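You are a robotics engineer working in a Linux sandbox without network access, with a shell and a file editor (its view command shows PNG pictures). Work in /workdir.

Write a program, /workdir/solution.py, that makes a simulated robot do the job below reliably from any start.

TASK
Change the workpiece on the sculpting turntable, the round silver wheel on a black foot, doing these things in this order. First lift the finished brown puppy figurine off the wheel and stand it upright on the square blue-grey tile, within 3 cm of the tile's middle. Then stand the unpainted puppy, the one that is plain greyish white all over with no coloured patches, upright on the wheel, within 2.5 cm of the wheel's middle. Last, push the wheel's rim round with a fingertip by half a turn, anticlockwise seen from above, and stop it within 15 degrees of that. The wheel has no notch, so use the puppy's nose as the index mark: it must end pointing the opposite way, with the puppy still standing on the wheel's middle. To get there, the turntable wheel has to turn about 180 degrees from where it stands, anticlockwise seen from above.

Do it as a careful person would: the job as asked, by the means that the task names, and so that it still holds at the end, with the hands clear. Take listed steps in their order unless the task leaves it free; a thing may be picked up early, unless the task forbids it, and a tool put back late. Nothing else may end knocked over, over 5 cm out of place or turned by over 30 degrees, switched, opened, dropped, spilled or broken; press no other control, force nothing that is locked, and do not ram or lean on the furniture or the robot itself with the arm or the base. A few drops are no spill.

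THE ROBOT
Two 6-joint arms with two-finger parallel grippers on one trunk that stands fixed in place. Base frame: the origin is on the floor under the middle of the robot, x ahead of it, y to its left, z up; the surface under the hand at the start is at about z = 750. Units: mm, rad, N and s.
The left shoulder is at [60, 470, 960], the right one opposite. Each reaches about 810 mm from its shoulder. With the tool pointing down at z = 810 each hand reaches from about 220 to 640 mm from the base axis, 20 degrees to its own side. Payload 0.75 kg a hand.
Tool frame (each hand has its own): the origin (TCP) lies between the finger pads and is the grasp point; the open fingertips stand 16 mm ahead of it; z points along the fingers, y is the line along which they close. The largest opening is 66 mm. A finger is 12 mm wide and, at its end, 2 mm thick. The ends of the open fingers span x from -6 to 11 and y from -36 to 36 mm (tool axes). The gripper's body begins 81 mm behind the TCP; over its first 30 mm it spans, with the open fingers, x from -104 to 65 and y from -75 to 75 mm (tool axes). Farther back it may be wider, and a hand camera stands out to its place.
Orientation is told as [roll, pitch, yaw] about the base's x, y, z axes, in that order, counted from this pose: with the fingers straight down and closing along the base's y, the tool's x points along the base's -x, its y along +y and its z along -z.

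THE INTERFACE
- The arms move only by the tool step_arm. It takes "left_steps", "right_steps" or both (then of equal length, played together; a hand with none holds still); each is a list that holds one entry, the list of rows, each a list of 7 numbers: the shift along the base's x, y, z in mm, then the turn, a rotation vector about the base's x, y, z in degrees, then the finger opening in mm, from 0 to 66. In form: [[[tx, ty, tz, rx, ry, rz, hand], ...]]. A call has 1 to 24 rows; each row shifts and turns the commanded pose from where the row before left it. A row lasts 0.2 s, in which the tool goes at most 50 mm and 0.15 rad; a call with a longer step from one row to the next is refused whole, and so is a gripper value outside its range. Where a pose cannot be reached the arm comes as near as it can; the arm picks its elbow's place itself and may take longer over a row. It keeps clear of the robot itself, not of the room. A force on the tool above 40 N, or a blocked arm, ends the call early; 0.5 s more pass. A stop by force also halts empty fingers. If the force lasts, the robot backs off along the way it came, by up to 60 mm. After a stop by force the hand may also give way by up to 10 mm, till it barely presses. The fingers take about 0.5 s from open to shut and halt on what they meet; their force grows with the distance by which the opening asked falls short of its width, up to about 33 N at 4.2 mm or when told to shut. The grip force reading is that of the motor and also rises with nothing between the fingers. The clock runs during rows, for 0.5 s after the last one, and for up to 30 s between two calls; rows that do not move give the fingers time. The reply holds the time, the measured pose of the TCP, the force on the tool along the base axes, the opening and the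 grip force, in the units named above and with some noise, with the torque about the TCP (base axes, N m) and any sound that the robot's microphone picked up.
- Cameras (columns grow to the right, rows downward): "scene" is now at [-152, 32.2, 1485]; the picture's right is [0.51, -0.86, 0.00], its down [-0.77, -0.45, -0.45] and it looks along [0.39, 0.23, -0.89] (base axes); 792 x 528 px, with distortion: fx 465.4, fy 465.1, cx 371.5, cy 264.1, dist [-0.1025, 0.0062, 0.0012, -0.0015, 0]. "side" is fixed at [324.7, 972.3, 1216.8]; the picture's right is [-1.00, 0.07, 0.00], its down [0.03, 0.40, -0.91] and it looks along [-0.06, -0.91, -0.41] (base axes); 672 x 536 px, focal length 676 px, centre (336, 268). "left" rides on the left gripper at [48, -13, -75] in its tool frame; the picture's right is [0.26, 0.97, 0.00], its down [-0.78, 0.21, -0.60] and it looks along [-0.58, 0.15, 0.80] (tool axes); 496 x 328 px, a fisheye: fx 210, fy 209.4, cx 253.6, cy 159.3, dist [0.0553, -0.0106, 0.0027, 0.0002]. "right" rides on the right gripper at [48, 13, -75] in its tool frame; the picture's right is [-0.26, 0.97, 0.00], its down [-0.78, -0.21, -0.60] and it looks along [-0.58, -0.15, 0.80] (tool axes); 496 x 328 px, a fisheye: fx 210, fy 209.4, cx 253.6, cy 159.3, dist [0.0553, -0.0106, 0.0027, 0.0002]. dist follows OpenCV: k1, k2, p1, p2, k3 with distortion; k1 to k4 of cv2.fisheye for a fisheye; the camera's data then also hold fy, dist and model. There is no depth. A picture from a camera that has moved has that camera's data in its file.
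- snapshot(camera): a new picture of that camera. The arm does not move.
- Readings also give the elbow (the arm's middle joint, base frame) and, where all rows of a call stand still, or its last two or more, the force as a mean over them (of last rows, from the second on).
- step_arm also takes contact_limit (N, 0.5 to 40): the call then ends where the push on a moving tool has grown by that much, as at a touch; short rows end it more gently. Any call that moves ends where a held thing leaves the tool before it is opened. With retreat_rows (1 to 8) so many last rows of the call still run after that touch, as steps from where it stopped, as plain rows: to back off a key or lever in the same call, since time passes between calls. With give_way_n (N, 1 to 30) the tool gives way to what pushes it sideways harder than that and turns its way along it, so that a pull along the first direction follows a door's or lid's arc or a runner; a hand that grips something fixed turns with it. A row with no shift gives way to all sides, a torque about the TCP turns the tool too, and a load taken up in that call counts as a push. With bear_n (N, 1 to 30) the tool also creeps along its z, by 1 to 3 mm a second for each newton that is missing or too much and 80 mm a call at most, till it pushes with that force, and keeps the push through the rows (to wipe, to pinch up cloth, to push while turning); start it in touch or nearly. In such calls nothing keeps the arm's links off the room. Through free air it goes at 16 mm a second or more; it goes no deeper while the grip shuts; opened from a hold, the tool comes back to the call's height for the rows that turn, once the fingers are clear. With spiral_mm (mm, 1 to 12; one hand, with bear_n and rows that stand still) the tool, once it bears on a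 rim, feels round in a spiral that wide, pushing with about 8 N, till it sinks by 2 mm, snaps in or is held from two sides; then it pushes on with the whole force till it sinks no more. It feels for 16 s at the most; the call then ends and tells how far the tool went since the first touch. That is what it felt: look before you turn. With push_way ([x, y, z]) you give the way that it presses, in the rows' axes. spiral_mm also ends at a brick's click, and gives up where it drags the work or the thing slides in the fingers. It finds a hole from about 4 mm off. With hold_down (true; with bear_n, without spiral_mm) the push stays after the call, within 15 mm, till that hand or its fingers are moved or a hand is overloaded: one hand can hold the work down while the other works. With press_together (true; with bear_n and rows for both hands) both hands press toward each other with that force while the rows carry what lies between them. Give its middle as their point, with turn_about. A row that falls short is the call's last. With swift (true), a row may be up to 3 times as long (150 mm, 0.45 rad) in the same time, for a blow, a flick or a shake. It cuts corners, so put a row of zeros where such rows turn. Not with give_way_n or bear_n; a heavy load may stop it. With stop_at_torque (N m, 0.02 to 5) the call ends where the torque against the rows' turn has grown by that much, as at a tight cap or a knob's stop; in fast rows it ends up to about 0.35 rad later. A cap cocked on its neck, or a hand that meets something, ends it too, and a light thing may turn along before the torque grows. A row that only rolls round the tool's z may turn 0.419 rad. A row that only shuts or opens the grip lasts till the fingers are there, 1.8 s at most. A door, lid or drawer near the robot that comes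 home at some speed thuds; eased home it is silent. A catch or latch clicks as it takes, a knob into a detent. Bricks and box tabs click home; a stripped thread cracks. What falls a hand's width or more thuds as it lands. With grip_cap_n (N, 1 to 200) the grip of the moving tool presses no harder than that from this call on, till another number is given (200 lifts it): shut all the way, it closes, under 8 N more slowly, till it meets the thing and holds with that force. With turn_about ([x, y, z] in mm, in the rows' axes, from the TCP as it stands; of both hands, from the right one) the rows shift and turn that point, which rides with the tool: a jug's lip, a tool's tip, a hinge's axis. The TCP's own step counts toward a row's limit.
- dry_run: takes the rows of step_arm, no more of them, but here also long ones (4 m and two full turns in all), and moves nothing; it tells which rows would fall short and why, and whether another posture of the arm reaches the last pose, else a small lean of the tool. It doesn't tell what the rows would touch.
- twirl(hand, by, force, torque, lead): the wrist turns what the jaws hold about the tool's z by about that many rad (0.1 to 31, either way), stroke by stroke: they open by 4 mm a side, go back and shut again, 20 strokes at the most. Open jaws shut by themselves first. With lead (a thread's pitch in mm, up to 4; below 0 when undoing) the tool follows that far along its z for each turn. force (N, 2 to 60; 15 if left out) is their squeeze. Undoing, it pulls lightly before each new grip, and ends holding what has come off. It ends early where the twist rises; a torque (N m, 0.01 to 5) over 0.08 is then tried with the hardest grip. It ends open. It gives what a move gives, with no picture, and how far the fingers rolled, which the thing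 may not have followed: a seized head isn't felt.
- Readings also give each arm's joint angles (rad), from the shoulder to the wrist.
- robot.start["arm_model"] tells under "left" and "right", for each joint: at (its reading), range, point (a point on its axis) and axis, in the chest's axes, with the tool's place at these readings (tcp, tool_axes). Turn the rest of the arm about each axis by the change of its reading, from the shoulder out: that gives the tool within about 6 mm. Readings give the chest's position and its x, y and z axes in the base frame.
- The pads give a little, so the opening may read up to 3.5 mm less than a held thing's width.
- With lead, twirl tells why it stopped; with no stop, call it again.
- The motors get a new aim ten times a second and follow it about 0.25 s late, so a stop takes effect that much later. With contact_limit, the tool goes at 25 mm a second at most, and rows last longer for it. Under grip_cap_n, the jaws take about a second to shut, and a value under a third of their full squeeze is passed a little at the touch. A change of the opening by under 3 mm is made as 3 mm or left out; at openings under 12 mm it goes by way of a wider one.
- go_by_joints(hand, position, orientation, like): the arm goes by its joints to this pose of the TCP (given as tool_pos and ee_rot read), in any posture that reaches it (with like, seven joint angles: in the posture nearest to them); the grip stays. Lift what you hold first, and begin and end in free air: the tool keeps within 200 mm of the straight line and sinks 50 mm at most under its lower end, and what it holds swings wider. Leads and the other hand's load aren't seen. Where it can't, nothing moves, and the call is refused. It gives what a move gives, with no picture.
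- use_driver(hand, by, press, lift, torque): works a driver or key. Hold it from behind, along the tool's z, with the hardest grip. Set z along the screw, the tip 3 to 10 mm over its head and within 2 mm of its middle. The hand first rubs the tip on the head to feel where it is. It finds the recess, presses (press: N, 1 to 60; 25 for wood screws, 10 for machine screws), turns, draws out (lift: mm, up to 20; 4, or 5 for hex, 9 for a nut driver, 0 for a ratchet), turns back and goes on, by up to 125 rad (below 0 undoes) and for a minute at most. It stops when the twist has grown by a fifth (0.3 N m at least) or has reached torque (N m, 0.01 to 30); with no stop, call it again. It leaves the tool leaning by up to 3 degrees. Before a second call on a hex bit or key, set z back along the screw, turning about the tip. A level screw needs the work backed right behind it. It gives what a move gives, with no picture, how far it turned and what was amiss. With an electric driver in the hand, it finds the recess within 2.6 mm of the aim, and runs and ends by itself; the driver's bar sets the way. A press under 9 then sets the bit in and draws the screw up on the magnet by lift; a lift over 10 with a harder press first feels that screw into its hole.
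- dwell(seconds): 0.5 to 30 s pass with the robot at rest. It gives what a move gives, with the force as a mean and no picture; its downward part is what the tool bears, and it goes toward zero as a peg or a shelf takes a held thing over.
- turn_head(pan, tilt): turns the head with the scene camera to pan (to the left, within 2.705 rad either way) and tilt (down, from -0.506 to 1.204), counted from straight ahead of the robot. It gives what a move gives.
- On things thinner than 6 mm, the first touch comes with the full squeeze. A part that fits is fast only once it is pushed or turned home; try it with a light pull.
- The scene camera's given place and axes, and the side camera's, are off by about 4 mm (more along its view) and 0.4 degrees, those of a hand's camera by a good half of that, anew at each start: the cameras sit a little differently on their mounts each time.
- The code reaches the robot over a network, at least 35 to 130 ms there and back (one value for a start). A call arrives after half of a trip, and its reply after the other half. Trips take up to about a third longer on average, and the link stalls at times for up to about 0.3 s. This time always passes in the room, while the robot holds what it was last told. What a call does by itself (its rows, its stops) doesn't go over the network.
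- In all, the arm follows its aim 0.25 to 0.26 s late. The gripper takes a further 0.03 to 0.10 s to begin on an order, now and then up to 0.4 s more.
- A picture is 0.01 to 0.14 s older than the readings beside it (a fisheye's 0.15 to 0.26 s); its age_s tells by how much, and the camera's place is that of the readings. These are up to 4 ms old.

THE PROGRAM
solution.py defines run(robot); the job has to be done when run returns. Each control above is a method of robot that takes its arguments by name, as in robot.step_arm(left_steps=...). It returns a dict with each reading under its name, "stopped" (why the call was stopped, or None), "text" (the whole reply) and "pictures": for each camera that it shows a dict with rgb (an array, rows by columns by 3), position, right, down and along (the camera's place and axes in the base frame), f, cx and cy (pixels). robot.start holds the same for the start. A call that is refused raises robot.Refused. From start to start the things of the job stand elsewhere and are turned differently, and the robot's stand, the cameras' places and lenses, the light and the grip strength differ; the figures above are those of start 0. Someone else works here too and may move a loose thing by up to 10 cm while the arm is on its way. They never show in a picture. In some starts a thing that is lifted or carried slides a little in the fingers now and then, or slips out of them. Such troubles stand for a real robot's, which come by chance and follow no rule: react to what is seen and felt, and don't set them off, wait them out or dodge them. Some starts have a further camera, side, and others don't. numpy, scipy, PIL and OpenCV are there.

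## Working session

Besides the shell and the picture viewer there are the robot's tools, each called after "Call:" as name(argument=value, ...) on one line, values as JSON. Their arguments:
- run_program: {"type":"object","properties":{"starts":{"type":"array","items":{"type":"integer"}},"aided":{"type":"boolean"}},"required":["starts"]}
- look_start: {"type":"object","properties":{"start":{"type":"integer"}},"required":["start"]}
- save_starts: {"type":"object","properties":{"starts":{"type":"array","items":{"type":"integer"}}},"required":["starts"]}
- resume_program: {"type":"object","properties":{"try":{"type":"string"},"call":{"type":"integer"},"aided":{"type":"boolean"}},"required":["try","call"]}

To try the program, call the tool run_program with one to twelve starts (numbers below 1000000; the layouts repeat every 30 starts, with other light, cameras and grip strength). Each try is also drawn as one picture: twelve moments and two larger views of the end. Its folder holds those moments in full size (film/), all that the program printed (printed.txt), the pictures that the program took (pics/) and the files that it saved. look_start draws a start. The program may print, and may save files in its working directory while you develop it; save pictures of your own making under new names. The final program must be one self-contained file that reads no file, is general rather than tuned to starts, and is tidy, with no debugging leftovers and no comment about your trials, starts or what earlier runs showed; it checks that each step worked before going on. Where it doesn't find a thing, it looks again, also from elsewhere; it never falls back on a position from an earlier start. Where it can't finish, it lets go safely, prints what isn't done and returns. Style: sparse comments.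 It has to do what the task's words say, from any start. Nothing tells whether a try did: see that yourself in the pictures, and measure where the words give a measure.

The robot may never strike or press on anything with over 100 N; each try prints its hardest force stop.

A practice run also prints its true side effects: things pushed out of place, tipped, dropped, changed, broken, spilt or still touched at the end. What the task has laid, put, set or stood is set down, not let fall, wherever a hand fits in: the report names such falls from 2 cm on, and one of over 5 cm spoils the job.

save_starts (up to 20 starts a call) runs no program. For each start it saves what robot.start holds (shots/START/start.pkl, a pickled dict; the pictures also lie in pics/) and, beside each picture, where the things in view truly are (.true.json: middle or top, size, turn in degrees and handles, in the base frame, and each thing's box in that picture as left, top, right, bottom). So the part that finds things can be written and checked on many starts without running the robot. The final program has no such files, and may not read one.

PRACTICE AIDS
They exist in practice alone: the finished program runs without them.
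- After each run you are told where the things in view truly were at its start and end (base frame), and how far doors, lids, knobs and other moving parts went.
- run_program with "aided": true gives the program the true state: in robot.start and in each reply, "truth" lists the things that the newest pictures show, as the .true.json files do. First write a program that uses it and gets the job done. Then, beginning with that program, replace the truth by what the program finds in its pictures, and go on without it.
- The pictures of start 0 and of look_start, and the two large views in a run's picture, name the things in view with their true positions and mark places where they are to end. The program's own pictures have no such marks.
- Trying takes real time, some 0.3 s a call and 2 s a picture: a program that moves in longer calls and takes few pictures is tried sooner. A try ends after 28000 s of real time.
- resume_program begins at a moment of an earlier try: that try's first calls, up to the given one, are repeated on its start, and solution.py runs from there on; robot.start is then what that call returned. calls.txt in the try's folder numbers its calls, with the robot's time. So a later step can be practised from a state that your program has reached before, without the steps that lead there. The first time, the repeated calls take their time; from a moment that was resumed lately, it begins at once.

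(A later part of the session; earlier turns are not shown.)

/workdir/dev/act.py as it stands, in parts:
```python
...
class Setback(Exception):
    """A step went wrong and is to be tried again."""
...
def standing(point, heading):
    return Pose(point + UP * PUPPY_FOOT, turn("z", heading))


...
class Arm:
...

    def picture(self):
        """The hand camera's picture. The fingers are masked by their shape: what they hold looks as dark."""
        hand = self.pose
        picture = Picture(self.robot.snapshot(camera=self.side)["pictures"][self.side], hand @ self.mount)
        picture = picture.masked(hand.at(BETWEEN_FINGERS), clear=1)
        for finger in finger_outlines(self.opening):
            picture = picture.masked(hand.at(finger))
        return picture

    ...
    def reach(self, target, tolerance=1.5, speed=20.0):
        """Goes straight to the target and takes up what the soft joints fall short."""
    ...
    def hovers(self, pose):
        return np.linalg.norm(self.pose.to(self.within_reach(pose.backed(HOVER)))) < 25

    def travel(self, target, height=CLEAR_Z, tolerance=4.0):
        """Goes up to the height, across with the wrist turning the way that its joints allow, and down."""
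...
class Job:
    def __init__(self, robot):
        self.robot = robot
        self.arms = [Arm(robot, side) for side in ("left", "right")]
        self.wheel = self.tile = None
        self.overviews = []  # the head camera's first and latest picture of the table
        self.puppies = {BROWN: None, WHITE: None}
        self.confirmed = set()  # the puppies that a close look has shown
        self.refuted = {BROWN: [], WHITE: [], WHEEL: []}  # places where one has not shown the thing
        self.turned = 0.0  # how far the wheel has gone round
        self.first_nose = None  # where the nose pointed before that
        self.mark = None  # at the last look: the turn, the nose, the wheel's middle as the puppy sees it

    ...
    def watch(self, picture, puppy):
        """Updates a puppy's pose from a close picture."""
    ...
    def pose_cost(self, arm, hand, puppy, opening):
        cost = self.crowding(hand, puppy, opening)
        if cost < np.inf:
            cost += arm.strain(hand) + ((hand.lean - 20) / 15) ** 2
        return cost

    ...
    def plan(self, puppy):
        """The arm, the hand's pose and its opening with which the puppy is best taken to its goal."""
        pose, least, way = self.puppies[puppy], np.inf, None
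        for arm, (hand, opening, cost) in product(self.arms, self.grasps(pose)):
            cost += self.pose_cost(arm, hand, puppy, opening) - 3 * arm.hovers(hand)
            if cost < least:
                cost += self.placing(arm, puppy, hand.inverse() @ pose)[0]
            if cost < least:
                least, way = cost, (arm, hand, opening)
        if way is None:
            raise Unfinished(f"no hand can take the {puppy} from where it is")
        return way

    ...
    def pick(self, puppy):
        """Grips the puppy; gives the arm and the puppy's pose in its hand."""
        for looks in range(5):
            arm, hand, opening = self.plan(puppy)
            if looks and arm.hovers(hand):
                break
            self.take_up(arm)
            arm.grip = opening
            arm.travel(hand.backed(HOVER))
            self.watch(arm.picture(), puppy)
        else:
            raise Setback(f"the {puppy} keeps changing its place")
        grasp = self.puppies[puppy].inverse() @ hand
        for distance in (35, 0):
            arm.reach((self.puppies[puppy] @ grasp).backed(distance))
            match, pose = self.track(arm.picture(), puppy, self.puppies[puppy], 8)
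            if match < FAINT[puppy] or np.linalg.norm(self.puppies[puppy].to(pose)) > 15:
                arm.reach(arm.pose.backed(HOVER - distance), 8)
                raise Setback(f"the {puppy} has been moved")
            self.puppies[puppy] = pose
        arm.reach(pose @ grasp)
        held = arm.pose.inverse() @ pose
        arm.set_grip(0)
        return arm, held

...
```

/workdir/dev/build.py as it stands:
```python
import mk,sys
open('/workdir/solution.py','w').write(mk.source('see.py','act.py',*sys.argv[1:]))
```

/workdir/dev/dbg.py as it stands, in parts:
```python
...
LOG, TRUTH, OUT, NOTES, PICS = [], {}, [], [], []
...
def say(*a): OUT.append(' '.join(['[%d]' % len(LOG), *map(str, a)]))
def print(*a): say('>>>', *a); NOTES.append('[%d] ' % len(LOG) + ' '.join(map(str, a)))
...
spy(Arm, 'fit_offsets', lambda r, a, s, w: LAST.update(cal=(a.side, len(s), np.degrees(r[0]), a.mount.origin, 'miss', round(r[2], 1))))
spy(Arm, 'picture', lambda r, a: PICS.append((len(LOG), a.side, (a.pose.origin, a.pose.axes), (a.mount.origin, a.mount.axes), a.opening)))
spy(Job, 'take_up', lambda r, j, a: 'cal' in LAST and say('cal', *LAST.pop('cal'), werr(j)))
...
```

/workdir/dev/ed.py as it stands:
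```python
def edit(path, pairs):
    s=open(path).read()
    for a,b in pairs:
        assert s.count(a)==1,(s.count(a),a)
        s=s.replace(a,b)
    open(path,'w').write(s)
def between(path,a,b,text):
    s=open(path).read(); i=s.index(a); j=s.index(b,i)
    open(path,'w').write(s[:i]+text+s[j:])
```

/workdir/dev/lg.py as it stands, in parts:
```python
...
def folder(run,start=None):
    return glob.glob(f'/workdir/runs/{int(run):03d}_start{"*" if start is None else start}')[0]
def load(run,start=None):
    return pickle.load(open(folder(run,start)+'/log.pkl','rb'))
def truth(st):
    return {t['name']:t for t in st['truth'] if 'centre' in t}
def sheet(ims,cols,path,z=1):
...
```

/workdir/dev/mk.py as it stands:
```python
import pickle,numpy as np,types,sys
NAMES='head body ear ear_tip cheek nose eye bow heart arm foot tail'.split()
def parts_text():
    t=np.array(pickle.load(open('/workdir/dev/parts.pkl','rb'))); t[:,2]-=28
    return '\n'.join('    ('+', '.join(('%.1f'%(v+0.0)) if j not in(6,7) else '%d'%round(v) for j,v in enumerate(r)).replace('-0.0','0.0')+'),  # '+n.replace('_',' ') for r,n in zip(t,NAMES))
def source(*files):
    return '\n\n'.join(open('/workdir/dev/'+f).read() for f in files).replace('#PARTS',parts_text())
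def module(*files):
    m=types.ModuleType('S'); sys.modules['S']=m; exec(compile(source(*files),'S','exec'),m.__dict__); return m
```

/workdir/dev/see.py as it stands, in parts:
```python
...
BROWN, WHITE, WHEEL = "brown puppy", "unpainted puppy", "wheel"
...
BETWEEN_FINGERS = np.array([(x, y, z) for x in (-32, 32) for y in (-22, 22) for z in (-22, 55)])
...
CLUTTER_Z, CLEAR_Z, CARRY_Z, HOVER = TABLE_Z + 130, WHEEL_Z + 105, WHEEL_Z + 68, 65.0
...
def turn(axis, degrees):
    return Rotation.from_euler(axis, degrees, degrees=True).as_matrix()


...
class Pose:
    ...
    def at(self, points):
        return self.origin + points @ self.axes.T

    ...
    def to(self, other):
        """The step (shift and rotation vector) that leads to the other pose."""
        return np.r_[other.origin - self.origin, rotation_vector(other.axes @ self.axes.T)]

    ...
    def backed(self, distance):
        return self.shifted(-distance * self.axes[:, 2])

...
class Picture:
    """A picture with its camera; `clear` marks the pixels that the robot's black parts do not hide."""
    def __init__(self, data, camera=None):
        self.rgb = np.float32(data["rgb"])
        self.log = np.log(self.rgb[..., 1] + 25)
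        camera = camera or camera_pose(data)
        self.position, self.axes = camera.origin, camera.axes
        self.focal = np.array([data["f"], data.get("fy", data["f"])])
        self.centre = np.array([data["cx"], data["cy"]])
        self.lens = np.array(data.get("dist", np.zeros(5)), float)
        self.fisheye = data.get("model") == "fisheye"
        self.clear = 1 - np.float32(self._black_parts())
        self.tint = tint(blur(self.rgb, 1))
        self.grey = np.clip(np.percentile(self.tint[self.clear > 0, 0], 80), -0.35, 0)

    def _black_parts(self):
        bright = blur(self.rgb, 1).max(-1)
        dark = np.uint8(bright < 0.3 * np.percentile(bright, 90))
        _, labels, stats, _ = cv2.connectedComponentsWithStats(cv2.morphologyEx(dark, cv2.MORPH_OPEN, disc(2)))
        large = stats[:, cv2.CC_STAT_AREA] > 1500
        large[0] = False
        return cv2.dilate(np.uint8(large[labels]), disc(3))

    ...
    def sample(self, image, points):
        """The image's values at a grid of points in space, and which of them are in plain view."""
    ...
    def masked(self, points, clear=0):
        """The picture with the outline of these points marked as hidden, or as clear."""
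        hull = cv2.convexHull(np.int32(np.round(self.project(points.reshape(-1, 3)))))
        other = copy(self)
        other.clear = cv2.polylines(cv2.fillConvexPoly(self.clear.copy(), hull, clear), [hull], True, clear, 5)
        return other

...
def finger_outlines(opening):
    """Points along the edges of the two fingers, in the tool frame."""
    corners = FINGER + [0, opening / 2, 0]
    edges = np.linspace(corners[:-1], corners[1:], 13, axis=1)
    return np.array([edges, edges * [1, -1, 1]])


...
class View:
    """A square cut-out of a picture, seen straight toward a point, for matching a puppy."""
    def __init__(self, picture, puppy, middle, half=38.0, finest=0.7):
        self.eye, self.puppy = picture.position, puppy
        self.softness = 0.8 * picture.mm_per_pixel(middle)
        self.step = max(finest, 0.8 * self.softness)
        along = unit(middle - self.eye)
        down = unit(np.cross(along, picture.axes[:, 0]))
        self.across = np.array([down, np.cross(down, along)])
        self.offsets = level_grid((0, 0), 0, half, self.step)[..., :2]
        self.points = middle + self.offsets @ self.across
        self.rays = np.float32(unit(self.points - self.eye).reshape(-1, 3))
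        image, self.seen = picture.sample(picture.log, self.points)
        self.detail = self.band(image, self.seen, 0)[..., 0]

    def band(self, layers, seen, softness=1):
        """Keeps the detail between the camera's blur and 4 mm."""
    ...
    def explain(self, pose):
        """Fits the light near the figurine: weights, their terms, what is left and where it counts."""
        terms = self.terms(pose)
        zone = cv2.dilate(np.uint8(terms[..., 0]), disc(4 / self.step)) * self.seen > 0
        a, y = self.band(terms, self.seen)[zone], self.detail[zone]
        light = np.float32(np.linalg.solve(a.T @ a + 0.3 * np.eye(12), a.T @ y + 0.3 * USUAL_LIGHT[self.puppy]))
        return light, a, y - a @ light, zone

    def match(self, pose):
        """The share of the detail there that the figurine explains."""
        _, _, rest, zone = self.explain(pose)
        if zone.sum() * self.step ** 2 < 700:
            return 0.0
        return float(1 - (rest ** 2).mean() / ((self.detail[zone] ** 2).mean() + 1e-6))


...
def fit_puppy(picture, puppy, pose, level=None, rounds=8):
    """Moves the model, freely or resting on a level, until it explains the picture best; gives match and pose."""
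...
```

```bash
cd /workdir/dev; cat ../runs/025_start23/debug.txt | cut -c1-200; cmp ../solution.py final_v5.py | head -1
```

```text
[4] survey m 0.89..0.89(29) cpu 6 wheel err [ 9. -5.  0.] tile err [ 8. -6.  0.] spin 0.0 turned 0.0 
      b true [418.0, 50.0, 817.0] tilt 0 err [10.9 -6.7 -0.4] dh 0.3 mytilt 0.0 
      u true [298.0, -205.0, 776.0] tilt 0 err [  6.4 -10.8  -0.4] dh 0.4 mytilt 0.0
[4] plan left [428.4  40.1 827.4] yaw -89 lean 10 54
[23] cal left 7 [-0.7 -0.6  0.3  2.8 -1.7 -0.7] [ 48.1 -14.  -73.3] miss 1.0 wheel err [ 5.4 -3.7  0. ] tile err [ 8. -6.  0.] spin 0.0 turned 0.0
[27] track 25 b m 0.93 true [418.0, 50.0, 817.0] tilt 0 err [ 4.9 -3.5 -0.4] dh -0.6 mytilt 0.0
[27] plan left [422.3  43.4 827.2] yaw -90 lean 5 54
[30] track 8 b m 0.91 true [418.0, 50.0, 817.0] tilt 0 err [ 5.3 -3.9 -0.4] dh -0.4 mytilt 0.0
[33] track 8 b m 0.86 true [418.0, 50.0, 817.0] tilt 0 err [ 4.9 -3.8 -0.4] dh -0.4 mytilt 0.0
[34] picked head [ 4.2  0.2 -3.2] open 24.1 true [417.0, 51.0, 817.0] tilt 3 err [ 5.9 -4.8 -0.4] dh 6.6 mytilt 0.0 spin -0.5
[37] hold b m 0.94 open 24.1 chg [-0.1  0.  -2.2  4.   0.3  6.8] head [ 4.1  0.7 -5.5] true [419.0, 46.0, 860.0] tilt 2 err [ 5.  -3.8  0.1] dh -0.9 mytilt 2.3
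[40] hold b m 0.93 open 24.1 chg [-0.4  0.2  0.5 -0.4  0.1 -0.8] head [ 3.7  0.9 -5. ] true [335.0, 209.0, 856.0] tilt 0 err [ 5.  -1.9 -1.1] dh 0.4 mytilt 0.2
[40] goal True wheel err [ 5.4 -3.7  0. ] tile err [ 6. -4.  0.] spin -0.7 turned 0.0
[40] over [338.5 204.5 788.2] yaw -38 lean 5
[43] hold b m 0.90 open 24.1 chg [ 0.3 -0.3 -0.2  0.7  0.5  0.1] head [ 3.9  0.7 -5.2] true [328.0, 212.0, 801.0] tilt 1 err [ 5.4 -2.2 -0.1] dh -0.2 mytilt 0.9
[54] touch [-1.7  0.7] z [11.7 11.3  7.8  6.2  5.2  3.2  0.9 -0.3 -0.3 -0.4 -0.6] Fz [ 3.5  5.9  9.6 13.2 12.2] spin -0.7
[59] set true [331.0, 209.0, 782.0] tilt 0 err [ 5.  -1.  -0.4] dh 0.0 mytilt 0.0 spin -0.7
[63] survey m 0.83..0.85(20) cpu 14 wheel err [ 9.  -6.5  0. ] tile err [ 8. -6.  0.] spin -0.7 turned 0.0 
      b true [331.0, 209.0, 782.0] tilt 0 err [ 9.9 -4.5 -0.4] dh -0.2 mytilt 0.0 
      u true [298.0, -205.0, 776.0] tilt 0 err [  6.5 -10.8  -0.4] dh 0.8 mytilt 0.0
[63] plan right [ 302.  -213.8  787.3] yaw 151 lean 25 54
[82] cal right 7 [ 0.3 -0.2  0.5 -4.9  0.6 -1.9] [ 49.   12.3 -75.5] miss 0.7 wheel err [  7.  -10.8   0. ] tile err [ 8. -6.  0.] spin -0.7 turned 0.0
[88] track 25 u m 0.60 true [298.0, -205.0, 776.0] tilt 0 err [ 1.3 -9.1 -0.4] dh -0.5 mytilt 0.0
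[88] plan right [ 296.8 -212.1  787.3] yaw 150 lean 25 54
[90] track 8 u m 0.64 true [298.0, -205.0, 776.0] tilt 0 err [ 1.4 -9.4 -0.4] dh 0.1 mytilt 0.0
[96] track 8 u m 0.32 true [298.0, -205.0, 776.0] tilt 0 err [ 0.6 -9.3 -0.4] dh 1.2 mytilt 0.0
[97] picked head [ 1.5 -0.4 -2.3] open 25.2 true [298.0, -205.0, 776.0] tilt 0 err [ 0.6 -9.3 -0.4] dh 1.2 mytilt 0.0 spin -0.7
[100] hold u m 0.68 open 25.2 chg [-0.3  0.5  0.8  0.7 -2.3  1.1] head [ 1.5  0.1 -1.7] true [310.0, -198.0, 857.0] tilt 4 err [  0.3 -10.2   0. ] dh -0.7 mytilt 3.3
[104] hold u m 0.51 open 25.2 chg [ 0.4  0.  -0.6 -0.1  0.6 -0.2] head [ 1.8  0.1 -2.3] true [423.0, 52.0, 849.0] tilt 2 err [  5.4 -11.8   1. ] dh 0.0 mytilt 0.2
[104] goal True wheel err [  6.9 -10.2  -0.3] tile err [ 8. -6.  0.] spin -0.7 turned 0.0
[104] over [428.7  41.7 826.3] yaw 59 lean 23
[109] hold u m 0.48 open 25.2 chg [ 0.1  0.1 -0.4 -0.1 -0.3  0. ] head [ 2.   0.1 -2.7] true [422.0, 52.0, 836.0] tilt 2 err [  5.2 -12.2   1.6] dh -0.2 mytilt 0.3
[118] touch [0.1 0.3] z [19.8 13.5 10.9  9.5  7.6  2.3  2.3  2.2  2.2] Fz [4.8 0.8 1.5 5.8 6.5] spin -1.6
[123] set true [421.0, 51.0, 817.0] tilt 0 err [  5.9 -11.2  -0.7] dh 0.0 mytilt 0.0 spin -0.7
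[127] survey m 0.85..0.85(20) cpu 20 wheel err [ 9. -5.  0.] tile err [ 8. -6.  0.] spin -0.7 turned 0.0 
      b true [331.0, 209.0, 782.0] tilt 0 err [10.  -4.4 -0.4] dh -0.1 mytilt 0.0 
      u true [421.0, 51.0, 817.0] tilt 0 err [10.7 -7.2 -0.4] dh 2.1 mytilt 0.0
[130] goal True wheel err [ 5.6 -3.2  0.1] tile err [ 8. -6.  0.] spin -0.7 turned 0.0
[130] track 25 u m 0.74 true [406.0, 24.0, 817.0] tilt 0 err [ 4.9 -3.1 -0.3] dh -0.7 mytilt 0.0
[133] survey m 0.85..0.85(20) cpu 23 wheel err [ 9.  -6.5  0. ] tile err [ 8. -6.  0.] spin -0.7 turned 1.8 
      b true [331.0, 209.0, 782.0] tilt 0 err [ 9.8 -4.5 -0.4] dh -0.4 mytilt 0.0 
      u true [406.0, 24.0, 817.0] tilt 0 err [10.5 -7.6 -0.4] dh 1.1 mytilt 0.0
[133] plan right [418.4  19.  828.3] yaw 63 lean 25 54
[137] track 25 u m 0.64 true [406.0, 24.0, 817.0] tilt 0 err [  5.6 -11.5  -0.4] dh -0.7 mytilt 0.0
[137] plan right [413.6  15.  828.3] yaw 61 lean 25 54
[140] track 8 u m 0.60 true [406.0, 24.0, 817.0] tilt 0 err [  5.6 -11.4  -0.4] dh -0.6 mytilt 0.0
[143] track 8 u m 0.49 true [406.0, 24.0, 817.0] tilt 0 err [  5.5 -11.4  -0.4] dh -0.4 mytilt 0.0
[144] picked head [ 3.6 -0.3 -2.3] open 25.2 true [405.0, 24.0, 817.0] tilt 0 err [  6.5 -11.4  -0.4] dh -0.4 mytilt 0.0 spin -0.8
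[147] hold u m 0.52 open 25.2 chg [ 0.8  0.7 -0.9  0.5 -3.2 -1.6] head [ 4.8  0.5 -3.4] true [407.0, 28.0, 856.0] tilt 2 err [  5.4 -11.4   1.8] dh 0.7 mytilt 5.2
[150] hold u m 0.58 open 25.2 chg [ 0.  -0.6  1.7 -0.6  1.6  2.3] head [ 4.6 -0.3 -1.6] true [424.0, 54.0, 847.0] tilt 4 err [  6.3 -12.1   0.2] dh -1.0 mytilt 2.6
[150] goal True wheel err [  6.7 -10.3  -0.4] tile err [ 8. -6.  0.] spin -0.8 turned 1.8
[150] over [428.9  44.  827.9] yaw 64 lean 24
[153] hold u m 0.55 open 25.2 chg [ 0.1  0.   0.2  0.3  0.2 -0.2] head [ 4.6 -0.3 -1.4] true [420.0, 53.0, 836.0] tilt 2 err [  6.7 -11.7   0.5] dh -1.0 mytilt 0.5
[176] touch [0.2 1. ] z [13.3 12.  12.4 11.1 11.1 11.2 11.2 11.5 11.7 11.7 11.3  9.7  9.7  9.6  9.4  8.4  7.4  6.9  4.5  1.   0.7  0.7  0.7] Fz [4.3 2.5 4.4 6.  4.4] spin -0.3
[181] set true [420.0, 49.0, 817.0] tilt 0 err [ 6.7 -9.3 -0.8] dh -1.1 mytilt 0.0 spin -0.4
[185] survey m 0.84..0.85(20) cpu 28 wheel err [ 9. -5.  0.] tile err [ 8. -6.  0.] spin -0.4 turned 1.8 
      b true [331.0, 209.0, 782.0] tilt 0 err [ 9.9 -4.4 -0.4] dh 0.1 mytilt 0.0 
      u true [420.0, 49.0, 817.0] tilt 0 err [10.9 -7.1 -0.4] dh 1.6 mytilt 0.0
[188] goal True wheel err [ 5.3 -3.4  0.2] tile err [ 8. -6.  0.] spin -0.4 turned 1.8
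[188] track 25 u m 0.65 true [420.0, 49.0, 817.0] tilt 0 err [ 4.9 -3.7 -0.2] dh -0.5 mytilt 0.0
[202] touch [-2.7 -0.3] z [12.1  9.9  7.6  6.   3.8  2.4  2.4  2.4  2.4] Fz [4.4 4.3 9.4 9.7 9.2] spin -1.7
[205] stroke 60.1 spin 59.2 F [5.4, -1.7, 14.1]
[208] goal True wheel err [ 5.7 -3.6  0.3] tile err [ 8. -6.  0.] spin 59.2 turned 59.8
[208] track 25 u m 0.61 true [421.0, 50.0, 817.0] tilt 0 err [ 5.3 -4.3 -0.1] dh -2.5 mytilt 0.0
[219] touch [-0.5 -0.2] z [11.3  9.2  4.8  2.9  2.4  2.4  2.1] Fz [2.8 4.8 4.8 7.6 5.5] spin 58.4
[222] stroke 61.1 spin 118.8 F [3.8, -2.9, 10.3]
[225] goal True wheel err [ 5.7 -3.7  0.2] tile err [ 8. -6.  0.] spin 118.8 turned 118.9
[225] track 25 u m 0.63 true [421.0, 51.0, 817.0] tilt 0 err [ 6.1 -4.1 -0.2] dh 0.0 mytilt 0.0
[238] touch [-1.2 -1.1] z [12.9 10.8  7.2  7.   4.   2.3  2.3  2.3  2.2] Fz [ 4.2  5.7  5.5  7.4 10.8] spin 118.2
[241] stroke 60.7 spin 177.4 F [3.4, -1.9, 12.0]
[244] goal True wheel err [ 5.7 -3.9  0.2] tile err [ 8. -6.  0.] spin 177.4 turned 180.0
[244] track 25 u m 0.68 true [420.0, 51.0, 817.0] tilt 0 err [ 5.  -3.6 -0.2] dh -1.1 mytilt 0.0
[247] survey m 0.86..0.86(20) cpu 32 wheel err [ 9.  -6.5  0. ] tile err [ 8. -6.  0.] spin 177.4 turned 180.0 
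      b true [331.0, 209.0, 782.0] tilt 0 err [ 9.8 -4.5 -0.4] dh -0.5 mytilt 0.0 
      u true [420.0, 51.0, 817.0] tilt 0 err [10.6 -6.9 -0.4] dh 1.7 mytilt 0.0
[247] >>> Done.
[247] cpu 32cmp: EOF on ‘final_v5.py’ after byte 56685, line 1173
```

```bash
cd /workdir/dev; cat > t40.py <<'EOF'
import mk,lg,pickle,numpy as np,cv2,sys
S=mk.module('see.py','act.py')
run,start,idx=25,23,int(sys.argv[1])
st,L=lg.load(run,start); P=pickle.load(open(lg.folder(run,start)+'/pics.pkl','rb'))
n,side,hand,mount,op=[p for p in P if p[0]==idx][0]
hand=S.Pose(*hand); mount=S.Pose(*mount)
data=L[n-1][3]['pictures'][side]
def make(unmask):
    p=S.Picture(data,hand@mount)
    if unmask: p=p.masked(hand.at(S.BETWEEN_FINGERS),clear=1)
    for f in S.finger_outlines(op): p=p.masked(hand.at(f))
    return p
ims=[]
for un in (1,0):
    p=make(un)
    pose=S.standing(np.array([299.,-214.,750.]),-29-90)
    m,pose=S.fit_puppy(p,S.WHITE,pose,750.)
    v=S.View(p,S.WHITE,pose.origin); light,a,rest,zone=v.explain(pose)
    R=np.zeros_like(v.detail); R[zone]=rest
    print(un,m,pose.origin,pose.heading)
    g=lambda x:np.dstack([128+x*600]*3)
    ims+=[p.sample(p.rgb,v.points)[0],g(v.detail),g(R),np.dstack([v.seen*255]*3)]
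lg.sheet(ims,4,'v.png',3)
EOF
python t40.py 96
```

```text
1 0.3239593505859375 [ 298.54904928 -214.32803275  778.        ] -117.80901469343773
0 0.641283392906189 [ 299.69977841 -214.80450412  778.        ] -119.75745420064953
```

View /workdir/dev/v.png

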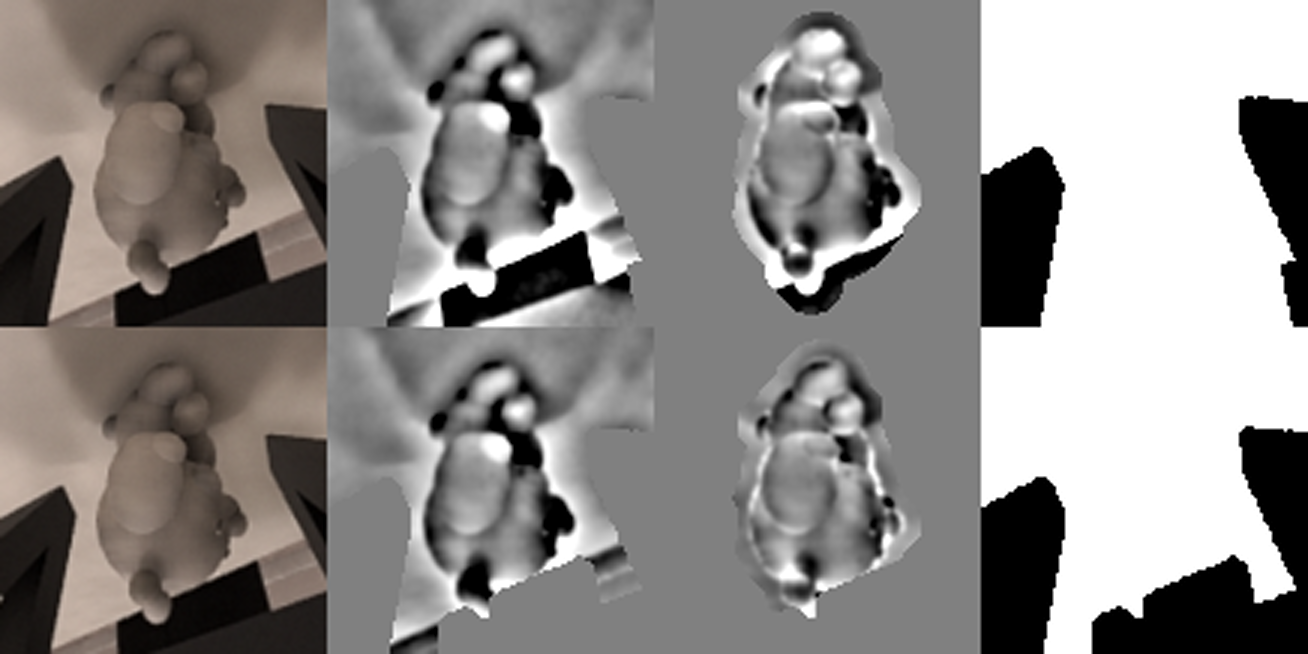

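```bash
cd /workdir/dev; cat > e1.py <<'EOF'
from ed import *
edit('see.py',[
("""        self.clear = 1 - np.float32(self._black_parts())
""","""        self.black = np.float32(self._black_parts())
        self.clear = 1 - self.black
"""),
("""        image, self.seen = picture.sample(picture.log, self.points)
""","""        image, self.seen = picture.sample(picture.log, self.points)
        if puppy == WHITE:  # black behind it would outweigh its own faint shading
            self.seen *= picture.sample(picture.black, self.points)[0] < 0.01
"""),
])
EOF
python e1.py; cat > t41.py <<'EOF'
import mk,lg,pickle,numpy as np,re,glob,sys
A=mk.module('see_v5.py','act.py'); B=mk.module('see.py','act.py')
np.set_printoptions(precision=1,suppress=True)
rows=[]
for f in sorted(glob.glob('/workdir/runs/02[135]_*')):
    st,L=pickle.load(open(f+'/log.pkl','rb')); P={p[0]:p for p in pickle.load(open(f+'/pics.pkl','rb'))}
    for l in open(f+'/debug.txt'):
        m=re.match(r'\[(\d+)\] (track \d+|hold) u m ([\d.]+).*true \[(.*?)\] tilt (\d+) err \[(.*?)\] dh ([-\d.]+)',l)
        if not m or int(m[1]) not in P: continue
        n,side,hand,mount,op=P[int(m[1])]; r=L[n-1][3]
        t=lg.truth(r).get('unpainted puppy figurine')
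        if not t: continue
        c=np.array(eval(m[4]))+np.array(m[6].split(),float)+[0,0,2.4]
        out=[]
        for S in (A,B):
            h=S.Pose(*hand); p=S.Picture(r['pictures'][side],h@S.Pose(*mount)).masked(h.at(S.BETWEEN_FINGERS),clear=1)
            for g in S.finger_outlines(op): p=p.masked(h.at(g))
            pose=S.Pose(c,S.turn('z',t['yaw']-90+float(m[7])))
            mm,q=S.fit_puppy(p,S.WHITE,pose,None if m[2]=='hold' else c[2]-28,rounds=12)
            out.append((mm,q))
        d=out[0][1].to(out[1][1])
        rows.append((m[2],out[0][0],out[1][0],np.linalg.norm(d[:3]),np.linalg.norm(d[3:])))
        if abs(out[0][0]-out[1][0])>0.06: print(f[-12:],n,m[2],'%.2f -> %.2f'%(out[0][0],out[1][0]),d,'tilt',m[5],[round(float(np.degrees(np.arccos(min(1,o[1].axes[2,2])))),1) for o in out],flush=True)
for k in ('track 25','track 8','hold'):
    v=np.array([r[1:] for r in rows if r[0]==k]); print(k,len(v),'min',v.min(0).round(2).tolist(),'mean',v.mean(0).round(2).tolist(),'max',v.max(0).round(2).tolist())
EOF
time python t41.py
```

```text
021_start103 90 hold 0.69 -> 0.61 [ 2.  -0.3 -2.2 -0.6  2.8 -4.5] tilt 3 [2.2, 1.2]
021_start129 102 track 8 0.47 -> 0.59 [-0.6 -0.1  0.   0.   0.   0.5] tilt 0 [0.0, 0.0]
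021_start138 99 hold 0.81 -> 0.88 [-0.2  0.4  0.1  2.7  1.1 -0. ] tilt 2 [4.0, 2.0]
/021_start34 94 hold 0.49 -> 0.74 [-0.3  0.   0.9  1.8 -0.9  2.7] tilt 4 [3.2, 4.9]
/021_start34 139 hold 0.56 -> 0.68 [-1.1 -0.7  1.6 -0.7  0.1  0.7] tilt 2 [3.7, 3.2]
/021_start34 142 hold 0.50 -> 0.68 [-1.2 -0.7  1.5 -0.4 -0.6  1.7] tilt 2 [2.0, 1.4]
/021_start34 145 hold 0.48 -> 0.66 [-1.1 -0.7  1.3 -0.2 -0.9  1.9] tilt 1 [0.3, 1.1]
/021_start44 97 hold 0.47 -> 0.40 [-0.1  0.1 -0.   2.4  1.   2.7] tilt 3 [7.0, 9.3]
/021_start45 107 hold 0.63 -> 0.52 [-0.2 -0.2 -0.2 -0.7  0.3 -0.6] tilt 1 [0.4, 0.8]
/021_start45 110 hold 0.60 -> 0.54 [ 0.4  0.4 -0.8 -0.5  0.6 -0.4] tilt 1 [1.8, 1.0]
/021_start47 96 hold 0.69 -> 0.62 [-0.  -0.  -0.  -0.1  0.2 -0.1] tilt 1 [1.0, 1.2]
/021_start47 99 hold 0.66 -> 0.57 [ 0.  -0.1 -0.1 -0.1  0.2  0.3] tilt 1 [0.5, 0.5]
/021_start69 90 track 8 0.47 -> 0.55 [-0.7 -0.3  0.   0.   0.   1.6] tilt 0 [0.0, 0.0]
/023_start71 115 hold 0.49 -> 0.61 [-0.4 -0.8  1.1  1.1 -0.3 -0.5] tilt 4 [3.5, 4.4]
/023_start71 118 hold 0.58 -> 0.68 [ 0.3  0.3 -0.8  1.  -0.3  1.7] tilt 0 [1.1, 2.2]
/023_start73 82 hold 0.47 -> 0.38 [-0.3  0.5  0.1 -0.7  2.1  1.7] tilt 3 [2.5, 4.5]
/023_start75 99 hold 0.61 -> 0.55 [-0.1  0.  -0.4 -0.1  0.4  0.5] tilt 2 [0.1, 0.4]
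/023_start91 145 hold 0.56 -> 0.64 [-0.4 -0.5 -0.2  0.   2.6 -0.6] tilt 2 [5.2, 3.5]
/023_start91 148 hold 0.52 -> 0.66 [-0.8 -1.   1.8  0.4 -0.   0.2] tilt 4 [3.0, 2.8]
/023_start91 151 hold 0.51 -> 0.62 [-0.9 -0.9  1.4 -0.1  0.3  0.9] tilt 1 [0.5, 0.6]
/025_start23 96 track 8 0.32 -> 0.64 [ 1.2 -0.5  0.   0.   0.  -2.1] tilt 0 [0.0, 0.0]
/025_start23 100 hold 0.66 -> 0.72 [-1.5  2.2 -3.8 -1.8 -2.2 -2.6] tilt 4 [3.3, 3.5]
/025_start23 147 hold 0.53 -> 0.66 [-0.2 -0.5  0.4  0.2  1.2 -0. ] tilt 2 [4.4, 3.9]
track 25 133 min [0.19, 0.19, 0.0, 0.0] mean [0.68, 0.68, 0.0, 0.0] max [0.79, 0.79, 0.0, 0.01]
track 8 58 min [0.32, 0.45, 0.0, 0.0] mean [0.67, 0.68, 0.05, 0.08] max [0.84, 0.84, 1.25, 2.13]
hold 87 min [0.3, 0.33, 0.0, 0.0] mean [0.66, 0.68, 0.69, 1.04] max [0.87, 0.91, 4.68, 5.37]
real	1m49.752s
user	3m35.954s
sys	0m0.544s
```

```bash
cd /workdir/dev; cat > t42.py <<'EOF'
import mk,lg,pickle,numpy as np,re,glob,sys
S=mk.module('see.py','act.py')
ims=[]
for run,start,n in [(21,44,97),(23,73,82),(21,45,107),(21,47,99),(21,103,90),(21,34,94),(23,91,148),(25,23,100)]:
    f=lg.folder(run,start); st,L=pickle.load(open(f+'/log.pkl','rb')); P={p[0]:p for p in pickle.load(open(f+'/pics.pkl','rb'))}
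    _,side,hand,mount,op=P[n]; h=S.Pose(*hand)
    p=S.Picture(L[n-1][3]['pictures'][side],h@S.Pose(*mount)).masked(h.at(S.BETWEEN_FINGERS),clear=1)
    for g in S.finger_outlines(op): p=p.masked(h.at(g))
    v=S.View(p,S.WHITE,h.at(np.array([3,0,8.]))); rgb=p.sample(p.rgb,v.points)[0]
    o=rgb.copy(); o[v.seen==0]=o[v.seen==0]*.6+[0,0,100]
    ims+=[rgb*1.3,o*1.3]
lg.sheet(ims,4,'v.png',2.6)
EOF
python t42.py
```

```text
(no output)
```

View /workdir/dev/v.png

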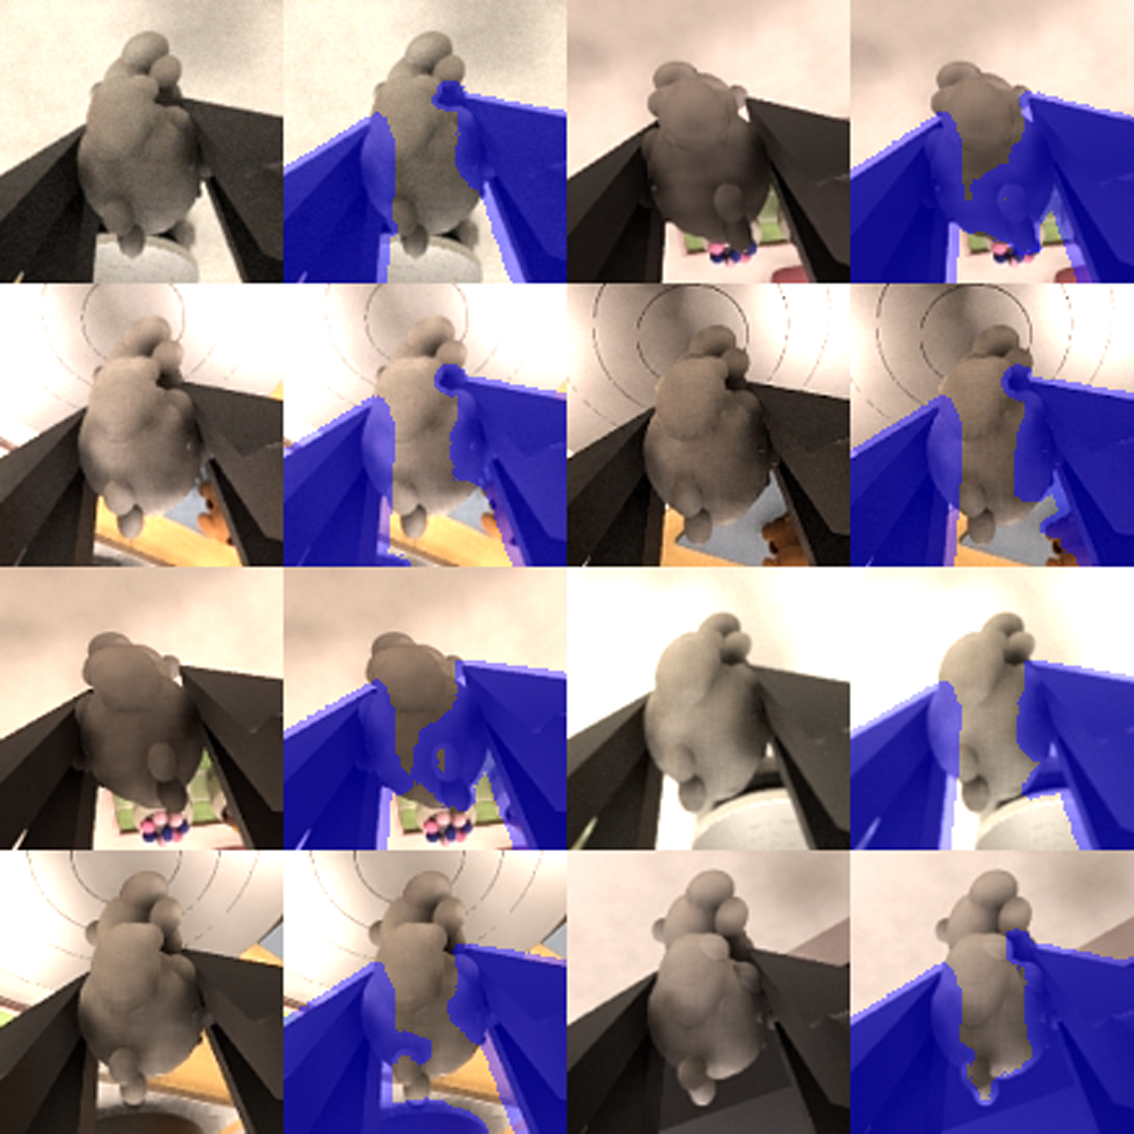

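```bash
cd /workdir/dev; cp see_v5.py see.py; cat > e1.py <<'EOF'
from ed import *
edit('act.py',[
('''    def picture(self):
        """The hand camera's picture. The fingers are masked by their shape: what they hold looks as dark."""
''','''    def picture(self, dark=True):
        """The hand camera's picture. The fingers are masked by their shape: a dark thing between them looks alike."""
'''),
('''        picture = picture.masked(hand.at(BETWEEN_FINGERS), clear=1)
''','''        if dark:
            picture = picture.masked(hand.at(BETWEEN_FINGERS), clear=1)
'''),
('''        self.turned = 0.0  # how far''','''        self.balked = []  # grasps that were given up at the last look
        self.turned = 0.0  # how far'''),
('''            cost += self.pose_cost(arm, hand, puppy, opening) - 3 * arm.hovers(hand)
''','''            cost += self.pose_cost(arm, hand, puppy, opening) - 3 * arm.hovers(hand)
            cost += 10 * sum(np.linalg.norm(hand.to(other)) < 13 for other in self.balked)
'''),
('''            arm.travel(hand.backed(HOVER))
            self.watch(arm.picture(), puppy)
''','''            arm.travel(hand.backed(HOVER))
            self.watch(arm.picture(dark=puppy == BROWN), puppy)
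'''),
('''            match, pose = self.track(arm.picture(), puppy, self.puppies[puppy], 8)
''','''            match, pose = self.track(arm.picture(dark=puppy == BROWN), puppy, self.puppies[puppy], 8)
'''),
('''                arm.reach(arm.pose.backed(HOVER - distance), 8)
                raise Setback(f"the {puppy} has been moved")
''','''                self.balked.append(hand)
                arm.reach(arm.pose.backed(HOVER - distance), 8)
                raise Setback(f"the {puppy} is not between the fingers as expected")
'''),
])
edit('dbg.py',[("lambda r, a: PICS.append(","lambda r, a, **k: PICS.append(")])
EOF
python e1.py; awk 'length>120' act.py; 
cat > balk.py <<'EOF'
_track = Job.track
BALK = {BROWN: 3, WHITE: 3}
def track(j, pic, p, e, reach):
    r = _track(j, pic, p, e, reach)
    if reach == 8:
        BALK[p] -= 1
        if BALK[p] in (1, -1): say('FORCED BALK'); return 0.0, r[1]
    return r
Job.track = track
EOF
python build.py dbg.py balk.py; python -m py_compile ../solution.py
```

```text
(no output)
```

Call:
run_program(starts=[23,20,27,24], aided=true)

```text
start 23: the program ran to its end; ended at 463 s after 266 calls; force stops 0; side effects: none; picture: runs/026_start23/film.png
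truly, at the start (base frame, mm): brown puppy figurine middle [418.0, 50.0, 817.0], turned 90.0 degrees; grey work tile middle [330.0, 212.0, 753.0], turned 13.0 degrees; unpainted puppy figurine middle [298.0, -205.0, 776.0], turned -29.0 degrees; sculpting turntable top [420.0, 50.0, 791.0], turned 90.0 degrees; turntable wheel middle [420.0, 50.0, 786.0], turned to 0.0 degrees (shut 0.0, open 360.0); sculpting turntable middle [420.0, 50.0, 765.0], turned 90.0 degrees; clay pebble pot middle [619.0, -84.0, 775.0], turned 130.0 degrees; clay berry pot middle [613.0, -28.0, 775.0], turned 170.0 degrees; clay flower pot middle [625.0, -140.0, 775.0], turned 90.0 degrees; checked drying tray middle [610.0, -40.0, 754.0], turned 90.0 degrees
truly, at the end (base frame, mm): brown puppy figurine middle [337.0, 210.0, 782.0], turned 46.0 degrees; grey work tile middle [330.0, 212.0, 753.0], turned 13.0 degrees; unpainted puppy figurine middle [416.0, 47.0, 817.0], turned 61.0 degrees; sculpting turntable top [420.0, 50.0, 791.0], turned -91.0 degrees; turntable wheel middle [420.0, 50.0, 786.0], turned to 179.0 degrees (shut 0.0, open 360.0); steel tool cup middle [520.0, 405.0, 795.0], turned 90.0 degrees; patterned mug middle [520.0, 664.0, 797.0], turned 150.0 degrees; peach clay ball middle [612.0, 511.0, 765.0]; small wire coil middle [614.0, 508.0, 755.0], turned 90.0 degrees; crumpled tissue middle [632.0, 376.0, 760.0]; white clay disc middle [648.0, 433.0, 754.0]; red clay punch middle [627.0, 566.0, 763.0], turned 90.0 degrees; yellow clay punch middle [622.0, 578.0, 763.0], turned 90.0 degrees; small clear box middle [625.0, 572.0, 759.0], turned 125.0 degrees; short pink modelling tool middle [694.0, 512.0, 754.0], turned 96.0 degrees
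truly, parts that move: turntable wheel turns from 0 (shut) to 360 (open) degrees: 0 at the start, -2.7 to 179 on the way, 179 at the end
[35] Looking again: the brown puppy is not between the fingers as expected
[49] Looking again: the brown puppy is not between the fingers as expected
[135] Looking again: the unpainted puppy is not between the fingers as expected
[153] Looking again: the unpainted puppy is not between the fingers as expected
[266] Done.

start 20: the program ran to its end; ended at 454 s after 272 calls; force stops 0; side effects: none; picture: runs/026_start20/film.png
truly, at the start (base frame, mm): brown puppy figurine middle [418.0, -50.0, 817.0], turned 90.0 degrees; grey work tile middle [353.0, 191.0, 753.0], turned -163.0 degrees; unpainted puppy figurine middle [285.0, -232.0, 776.0], turned -41.0 degrees; sculpting turntable top [420.0, -50.0, 791.0], turned 90.0 degrees; turntable wheel middle [420.0, -50.0, 786.0], turned to 0.0 degrees (shut 0.0, open 360.0); sculpting turntable middle [420.0, -50.0, 765.0], turned 90.0 degrees; steel tool cup middle [520.0, 305.0, 795.0], turned 90.0 degrees; clay pebble pot middle [619.0, -184.0, 775.0], turned 130.0 degrees; clay flower pot middle [625.0, -240.0, 775.0], turned 90.0 degrees; clay berry pot middle [613.0, -128.0, 775.0], turned 170.0 degrees; checked drying tray middle [610.0, -140.0, 754.0], turned 90.0 degrees; crumpled tissue middle [632.0, 276.0, 760.0]
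truly, at the end (base frame, mm): brown puppy figurine middle [351.0, 187.0, 782.0], turned -118.0 degrees; grey work tile middle [353.0, 191.0, 753.0], turned -163.0 degrees; unpainted puppy figurine middle [419.0, -49.0, 817.0], turned -118.0 degrees; sculpting turntable top [420.0, -50.0, 791.0], turned -95.0 degrees; turntable wheel middle [420.0, -50.0, 786.0], turned to 175.3 degrees (shut 0.0, open 360.0); steel tool cup middle [520.0, 305.0, 795.0], turned 90.0 degrees; patterned mug middle [520.0, 564.0, 797.0], turned 150.0 degrees; peach clay ball middle [612.0, 411.0, 765.0]; small wire coil middle [614.0, 408.0, 755.0], turned 90.0 degrees; yellow clay punch middle [622.0, 478.0, 763.0], turned 90.0 degrees; red clay punch middle [627.0, 466.0, 763.0], turned 90.0 degrees; small clear box middle [625.0, 472.0, 759.0], turned 125.0 degrees; clay flower pot middle [625.0, -240.0, 775.0], turned 90.0 degrees; white clay disc middle [648.0, 333.0, 754.0]; crumpled tissue middle [632.0, 276.0, 760.0]; long-nose pliers handle middle [674.0, 494.0, 755.0], turned to -0.0 degrees (shut 0.0, open 14.0)
truly, parts that move: turntable wheel turns from 0 (shut) to 360 (open) degrees: 0 at the start, -4.6 to 175.3 on the way, 175.3 at the end; long-nose pliers handle turns from 0 (shut) to 14 (open) degrees: -0 at the start, -0 to -0 on the way, -0 at the end
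[36] Looking again: the brown puppy is not between the fingers as expected
[54] Looking again: the brown puppy is not between the fingers as expected
[125] Looking again: the unpainted puppy is not where it was
[142] Looking again: the unpainted puppy is not between the fingers as expected
[157] Looking again: the unpainted puppy is not between the fingers as expected
[272] Done.

start 27: the program ran to its end; ended at 415 s after 253 calls; force stops 0; side effects: none; picture: runs/026_start27/film.png
truly, at the start (base frame, mm): brown puppy figurine middle [418.0, -50.0, 817.0], turned 90.0 degrees; grey work tile middle [367.0, 182.0, 753.0], turned 129.0 degrees; unpainted puppy figurine middle [470.0, -194.0, 776.0], turned -10.0 degrees; sculpting turntable top [420.0, -50.0, 791.0], turned 90.0 degrees; turntable wheel middle [420.0, -50.0, 786.0], turned to 0.0 degrees (shut 0.0, open 360.0); sculpting turntable middle [420.0, -50.0, 765.0], turned 90.0 degrees; steel tool cup middle [520.0, 305.0, 795.0], turned 90.0 degrees; clay berry pot middle [613.0, -128.0, 775.0], turned 170.0 degrees; clay pebble pot middle [619.0, -184.0, 775.0], turned 130.0 degrees; checked drying tray middle [610.0, -140.0, 754.0], turned 90.0 degrees; clay flower pot middle [625.0, -240.0, 775.0], turned 90.0 degrees; crumpled tissue middle [632.0, 276.0, 760.0]
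truly, at the end (base frame, mm): brown puppy figurine middle [367.0, 177.0, 782.0], turned -118.0 degrees; grey work tile middle [367.0, 182.0, 753.0], turned 129.0 degrees; unpainted puppy figurine middle [418.0, -48.0, 817.0], turned -92.0 degrees; sculpting turntable top [420.0, -50.0, 791.0], turned -92.0 degrees; turntable wheel middle [420.0, -50.0, 786.0], turned to 178.2 degrees (shut 0.0, open 360.0); steel tool cup middle [520.0, 305.0, 795.0], turned 90.0 degrees; patterned mug middle [520.0, 563.0, 797.0], turned 150.0 degrees; peach clay ball middle [612.0, 410.0, 765.0]; small wire coil middle [614.0, 408.0, 755.0], turned 90.0 degrees; yellow clay punch middle [623.0, 478.0, 763.0], turned 90.0 degrees; red clay punch middle [628.0, 466.0, 763.0], turned 90.0 degrees; small clear box middle [625.0, 472.0, 759.0], turned 125.0 degrees; white clay disc middle [648.0, 333.0, 754.0]; crumpled tissue middle [632.0, 276.0, 760.0]; clay flower pot middle [625.0, -240.0, 775.0], turned 90.0 degrees; long-nose pliers handle middle [674.0, 493.0, 755.0], turned to -0.0 degrees (shut 0.0, open 14.0)
truly, parts that move: turntable wheel turns from 0 (shut) to 360 (open) degrees: 0 at the start, -0.7 to 178.2 on the way, 178.2 at the end; long-nose pliers handle turns from 0 (shut) to 14 (open) degrees: -0 at the start, -0 to -0 on the way, -0 at the end
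[35] Looking again: the brown puppy is not between the fingers as expected
[50] Looking again: the brown puppy is not between the fingers as expected
[133] Looking again: the unpainted puppy is not between the fingers as expected
[149] Looking again: the unpainted puppy is not between the fingers as expected
[253] Done.

start 24: the program ran to its end; ended at 422 s after 268 calls; force stops 0; side effects: none; picture: runs/026_start24/film.png
truly, at the start (base frame, mm): brown puppy figurine middle [418.0, -50.0, 817.0], turned 90.0 degrees; grey work tile middle [413.0, 126.0, 753.0], turned 141.0 degrees; unpainted puppy figurine middle [311.0, -107.0, 776.0], turned 117.0 degrees; sculpting turntable top [420.0, -50.0, 791.0], turned 90.0 degrees; turntable wheel middle [420.0, -50.0, 786.0], turned to 0.0 degrees (shut 0.0, open 360.0); sculpting turntable middle [420.0, -50.0, 765.0], turned 90.0 degrees; clay pebble pot middle [619.0, -184.0, 775.0], turned 130.0 degrees; clay flower pot middle [625.0, -240.0, 775.0], turned 90.0 degrees; clay berry pot middle [613.0, -128.0, 775.0], turned 170.0 degrees; checked drying tray middle [610.0, -140.0, 754.0], turned 90.0 degrees; steel tool cup middle [520.0, 305.0, 795.0], turned 90.0 degrees; pink paint dish middle [695.0, -335.0, 756.0], turned 90.0 degrees; crumpled tissue middle [632.0, 276.0, 760.0]; black saucepan middle [755.0, 79.0, 817.0], turned -36.0 degrees; white tile middle [688.0, 122.0, 755.0], turned 93.0 degrees; yellow paint dish middle [695.0, -410.0, 756.0], turned 90.0 degrees
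truly, at the end (base frame, mm): brown puppy figurine middle [411.0, 124.0, 782.0], turned -178.0 degrees; grey work tile middle [413.0, 126.0, 753.0], turned 141.0 degrees; unpainted puppy figurine middle [422.0, -50.0, 817.0], turned -100.0 degrees; sculpting turntable top [420.0, -50.0, 791.0], turned -90.0 degrees; turntable wheel middle [420.0, -50.0, 786.0], turned to 179.9 degrees (shut 0.0, open 360.0); steel tool cup middle [520.0, 305.0, 795.0], turned 90.0 degrees; patterned mug middle [520.0, 563.0, 797.0], turned 150.0 degrees; peach clay ball middle [612.0, 410.0, 765.0]; small wire coil middle [614.0, 408.0, 755.0], turned 90.0 degrees; yellow clay punch middle [623.0, 478.0, 763.0], turned 90.0 degrees; red clay punch middle [628.0, 466.0, 763.0], turned 90.0 degrees; small clear box middle [625.0, 472.0, 759.0], turned 125.0 degrees; clay flower pot middle [625.0, -240.0, 775.0], turned 90.0 degrees; white clay disc middle [648.0, 333.0, 754.0]; crumpled tissue middle [632.0, 276.0, 760.0]; long-nose pliers handle middle [674.0, 493.0, 755.0], turned to -0.0 degrees (shut 0.0, open 14.0)
truly, parts that move: turntable wheel turns from 0 (shut) to 360 (open) degrees: 0 at the start, -2.8 to 179.9 on the way, 179.9 at the end; long-nose pliers handle turns from 0 (shut) to 14 (open) degrees: -0 at the start, -0 to -0 on the way, -0 at the end
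[35] Looking again: the brown puppy is not between the fingers as expected
[72] Looking again: the brown puppy is not between the fingers as expected
[133] Looking again: the unpainted puppy is not between the fingers as expected
[148] Looking again: the unpainted puppy is not between the fingers as expected
[268] Done.
```

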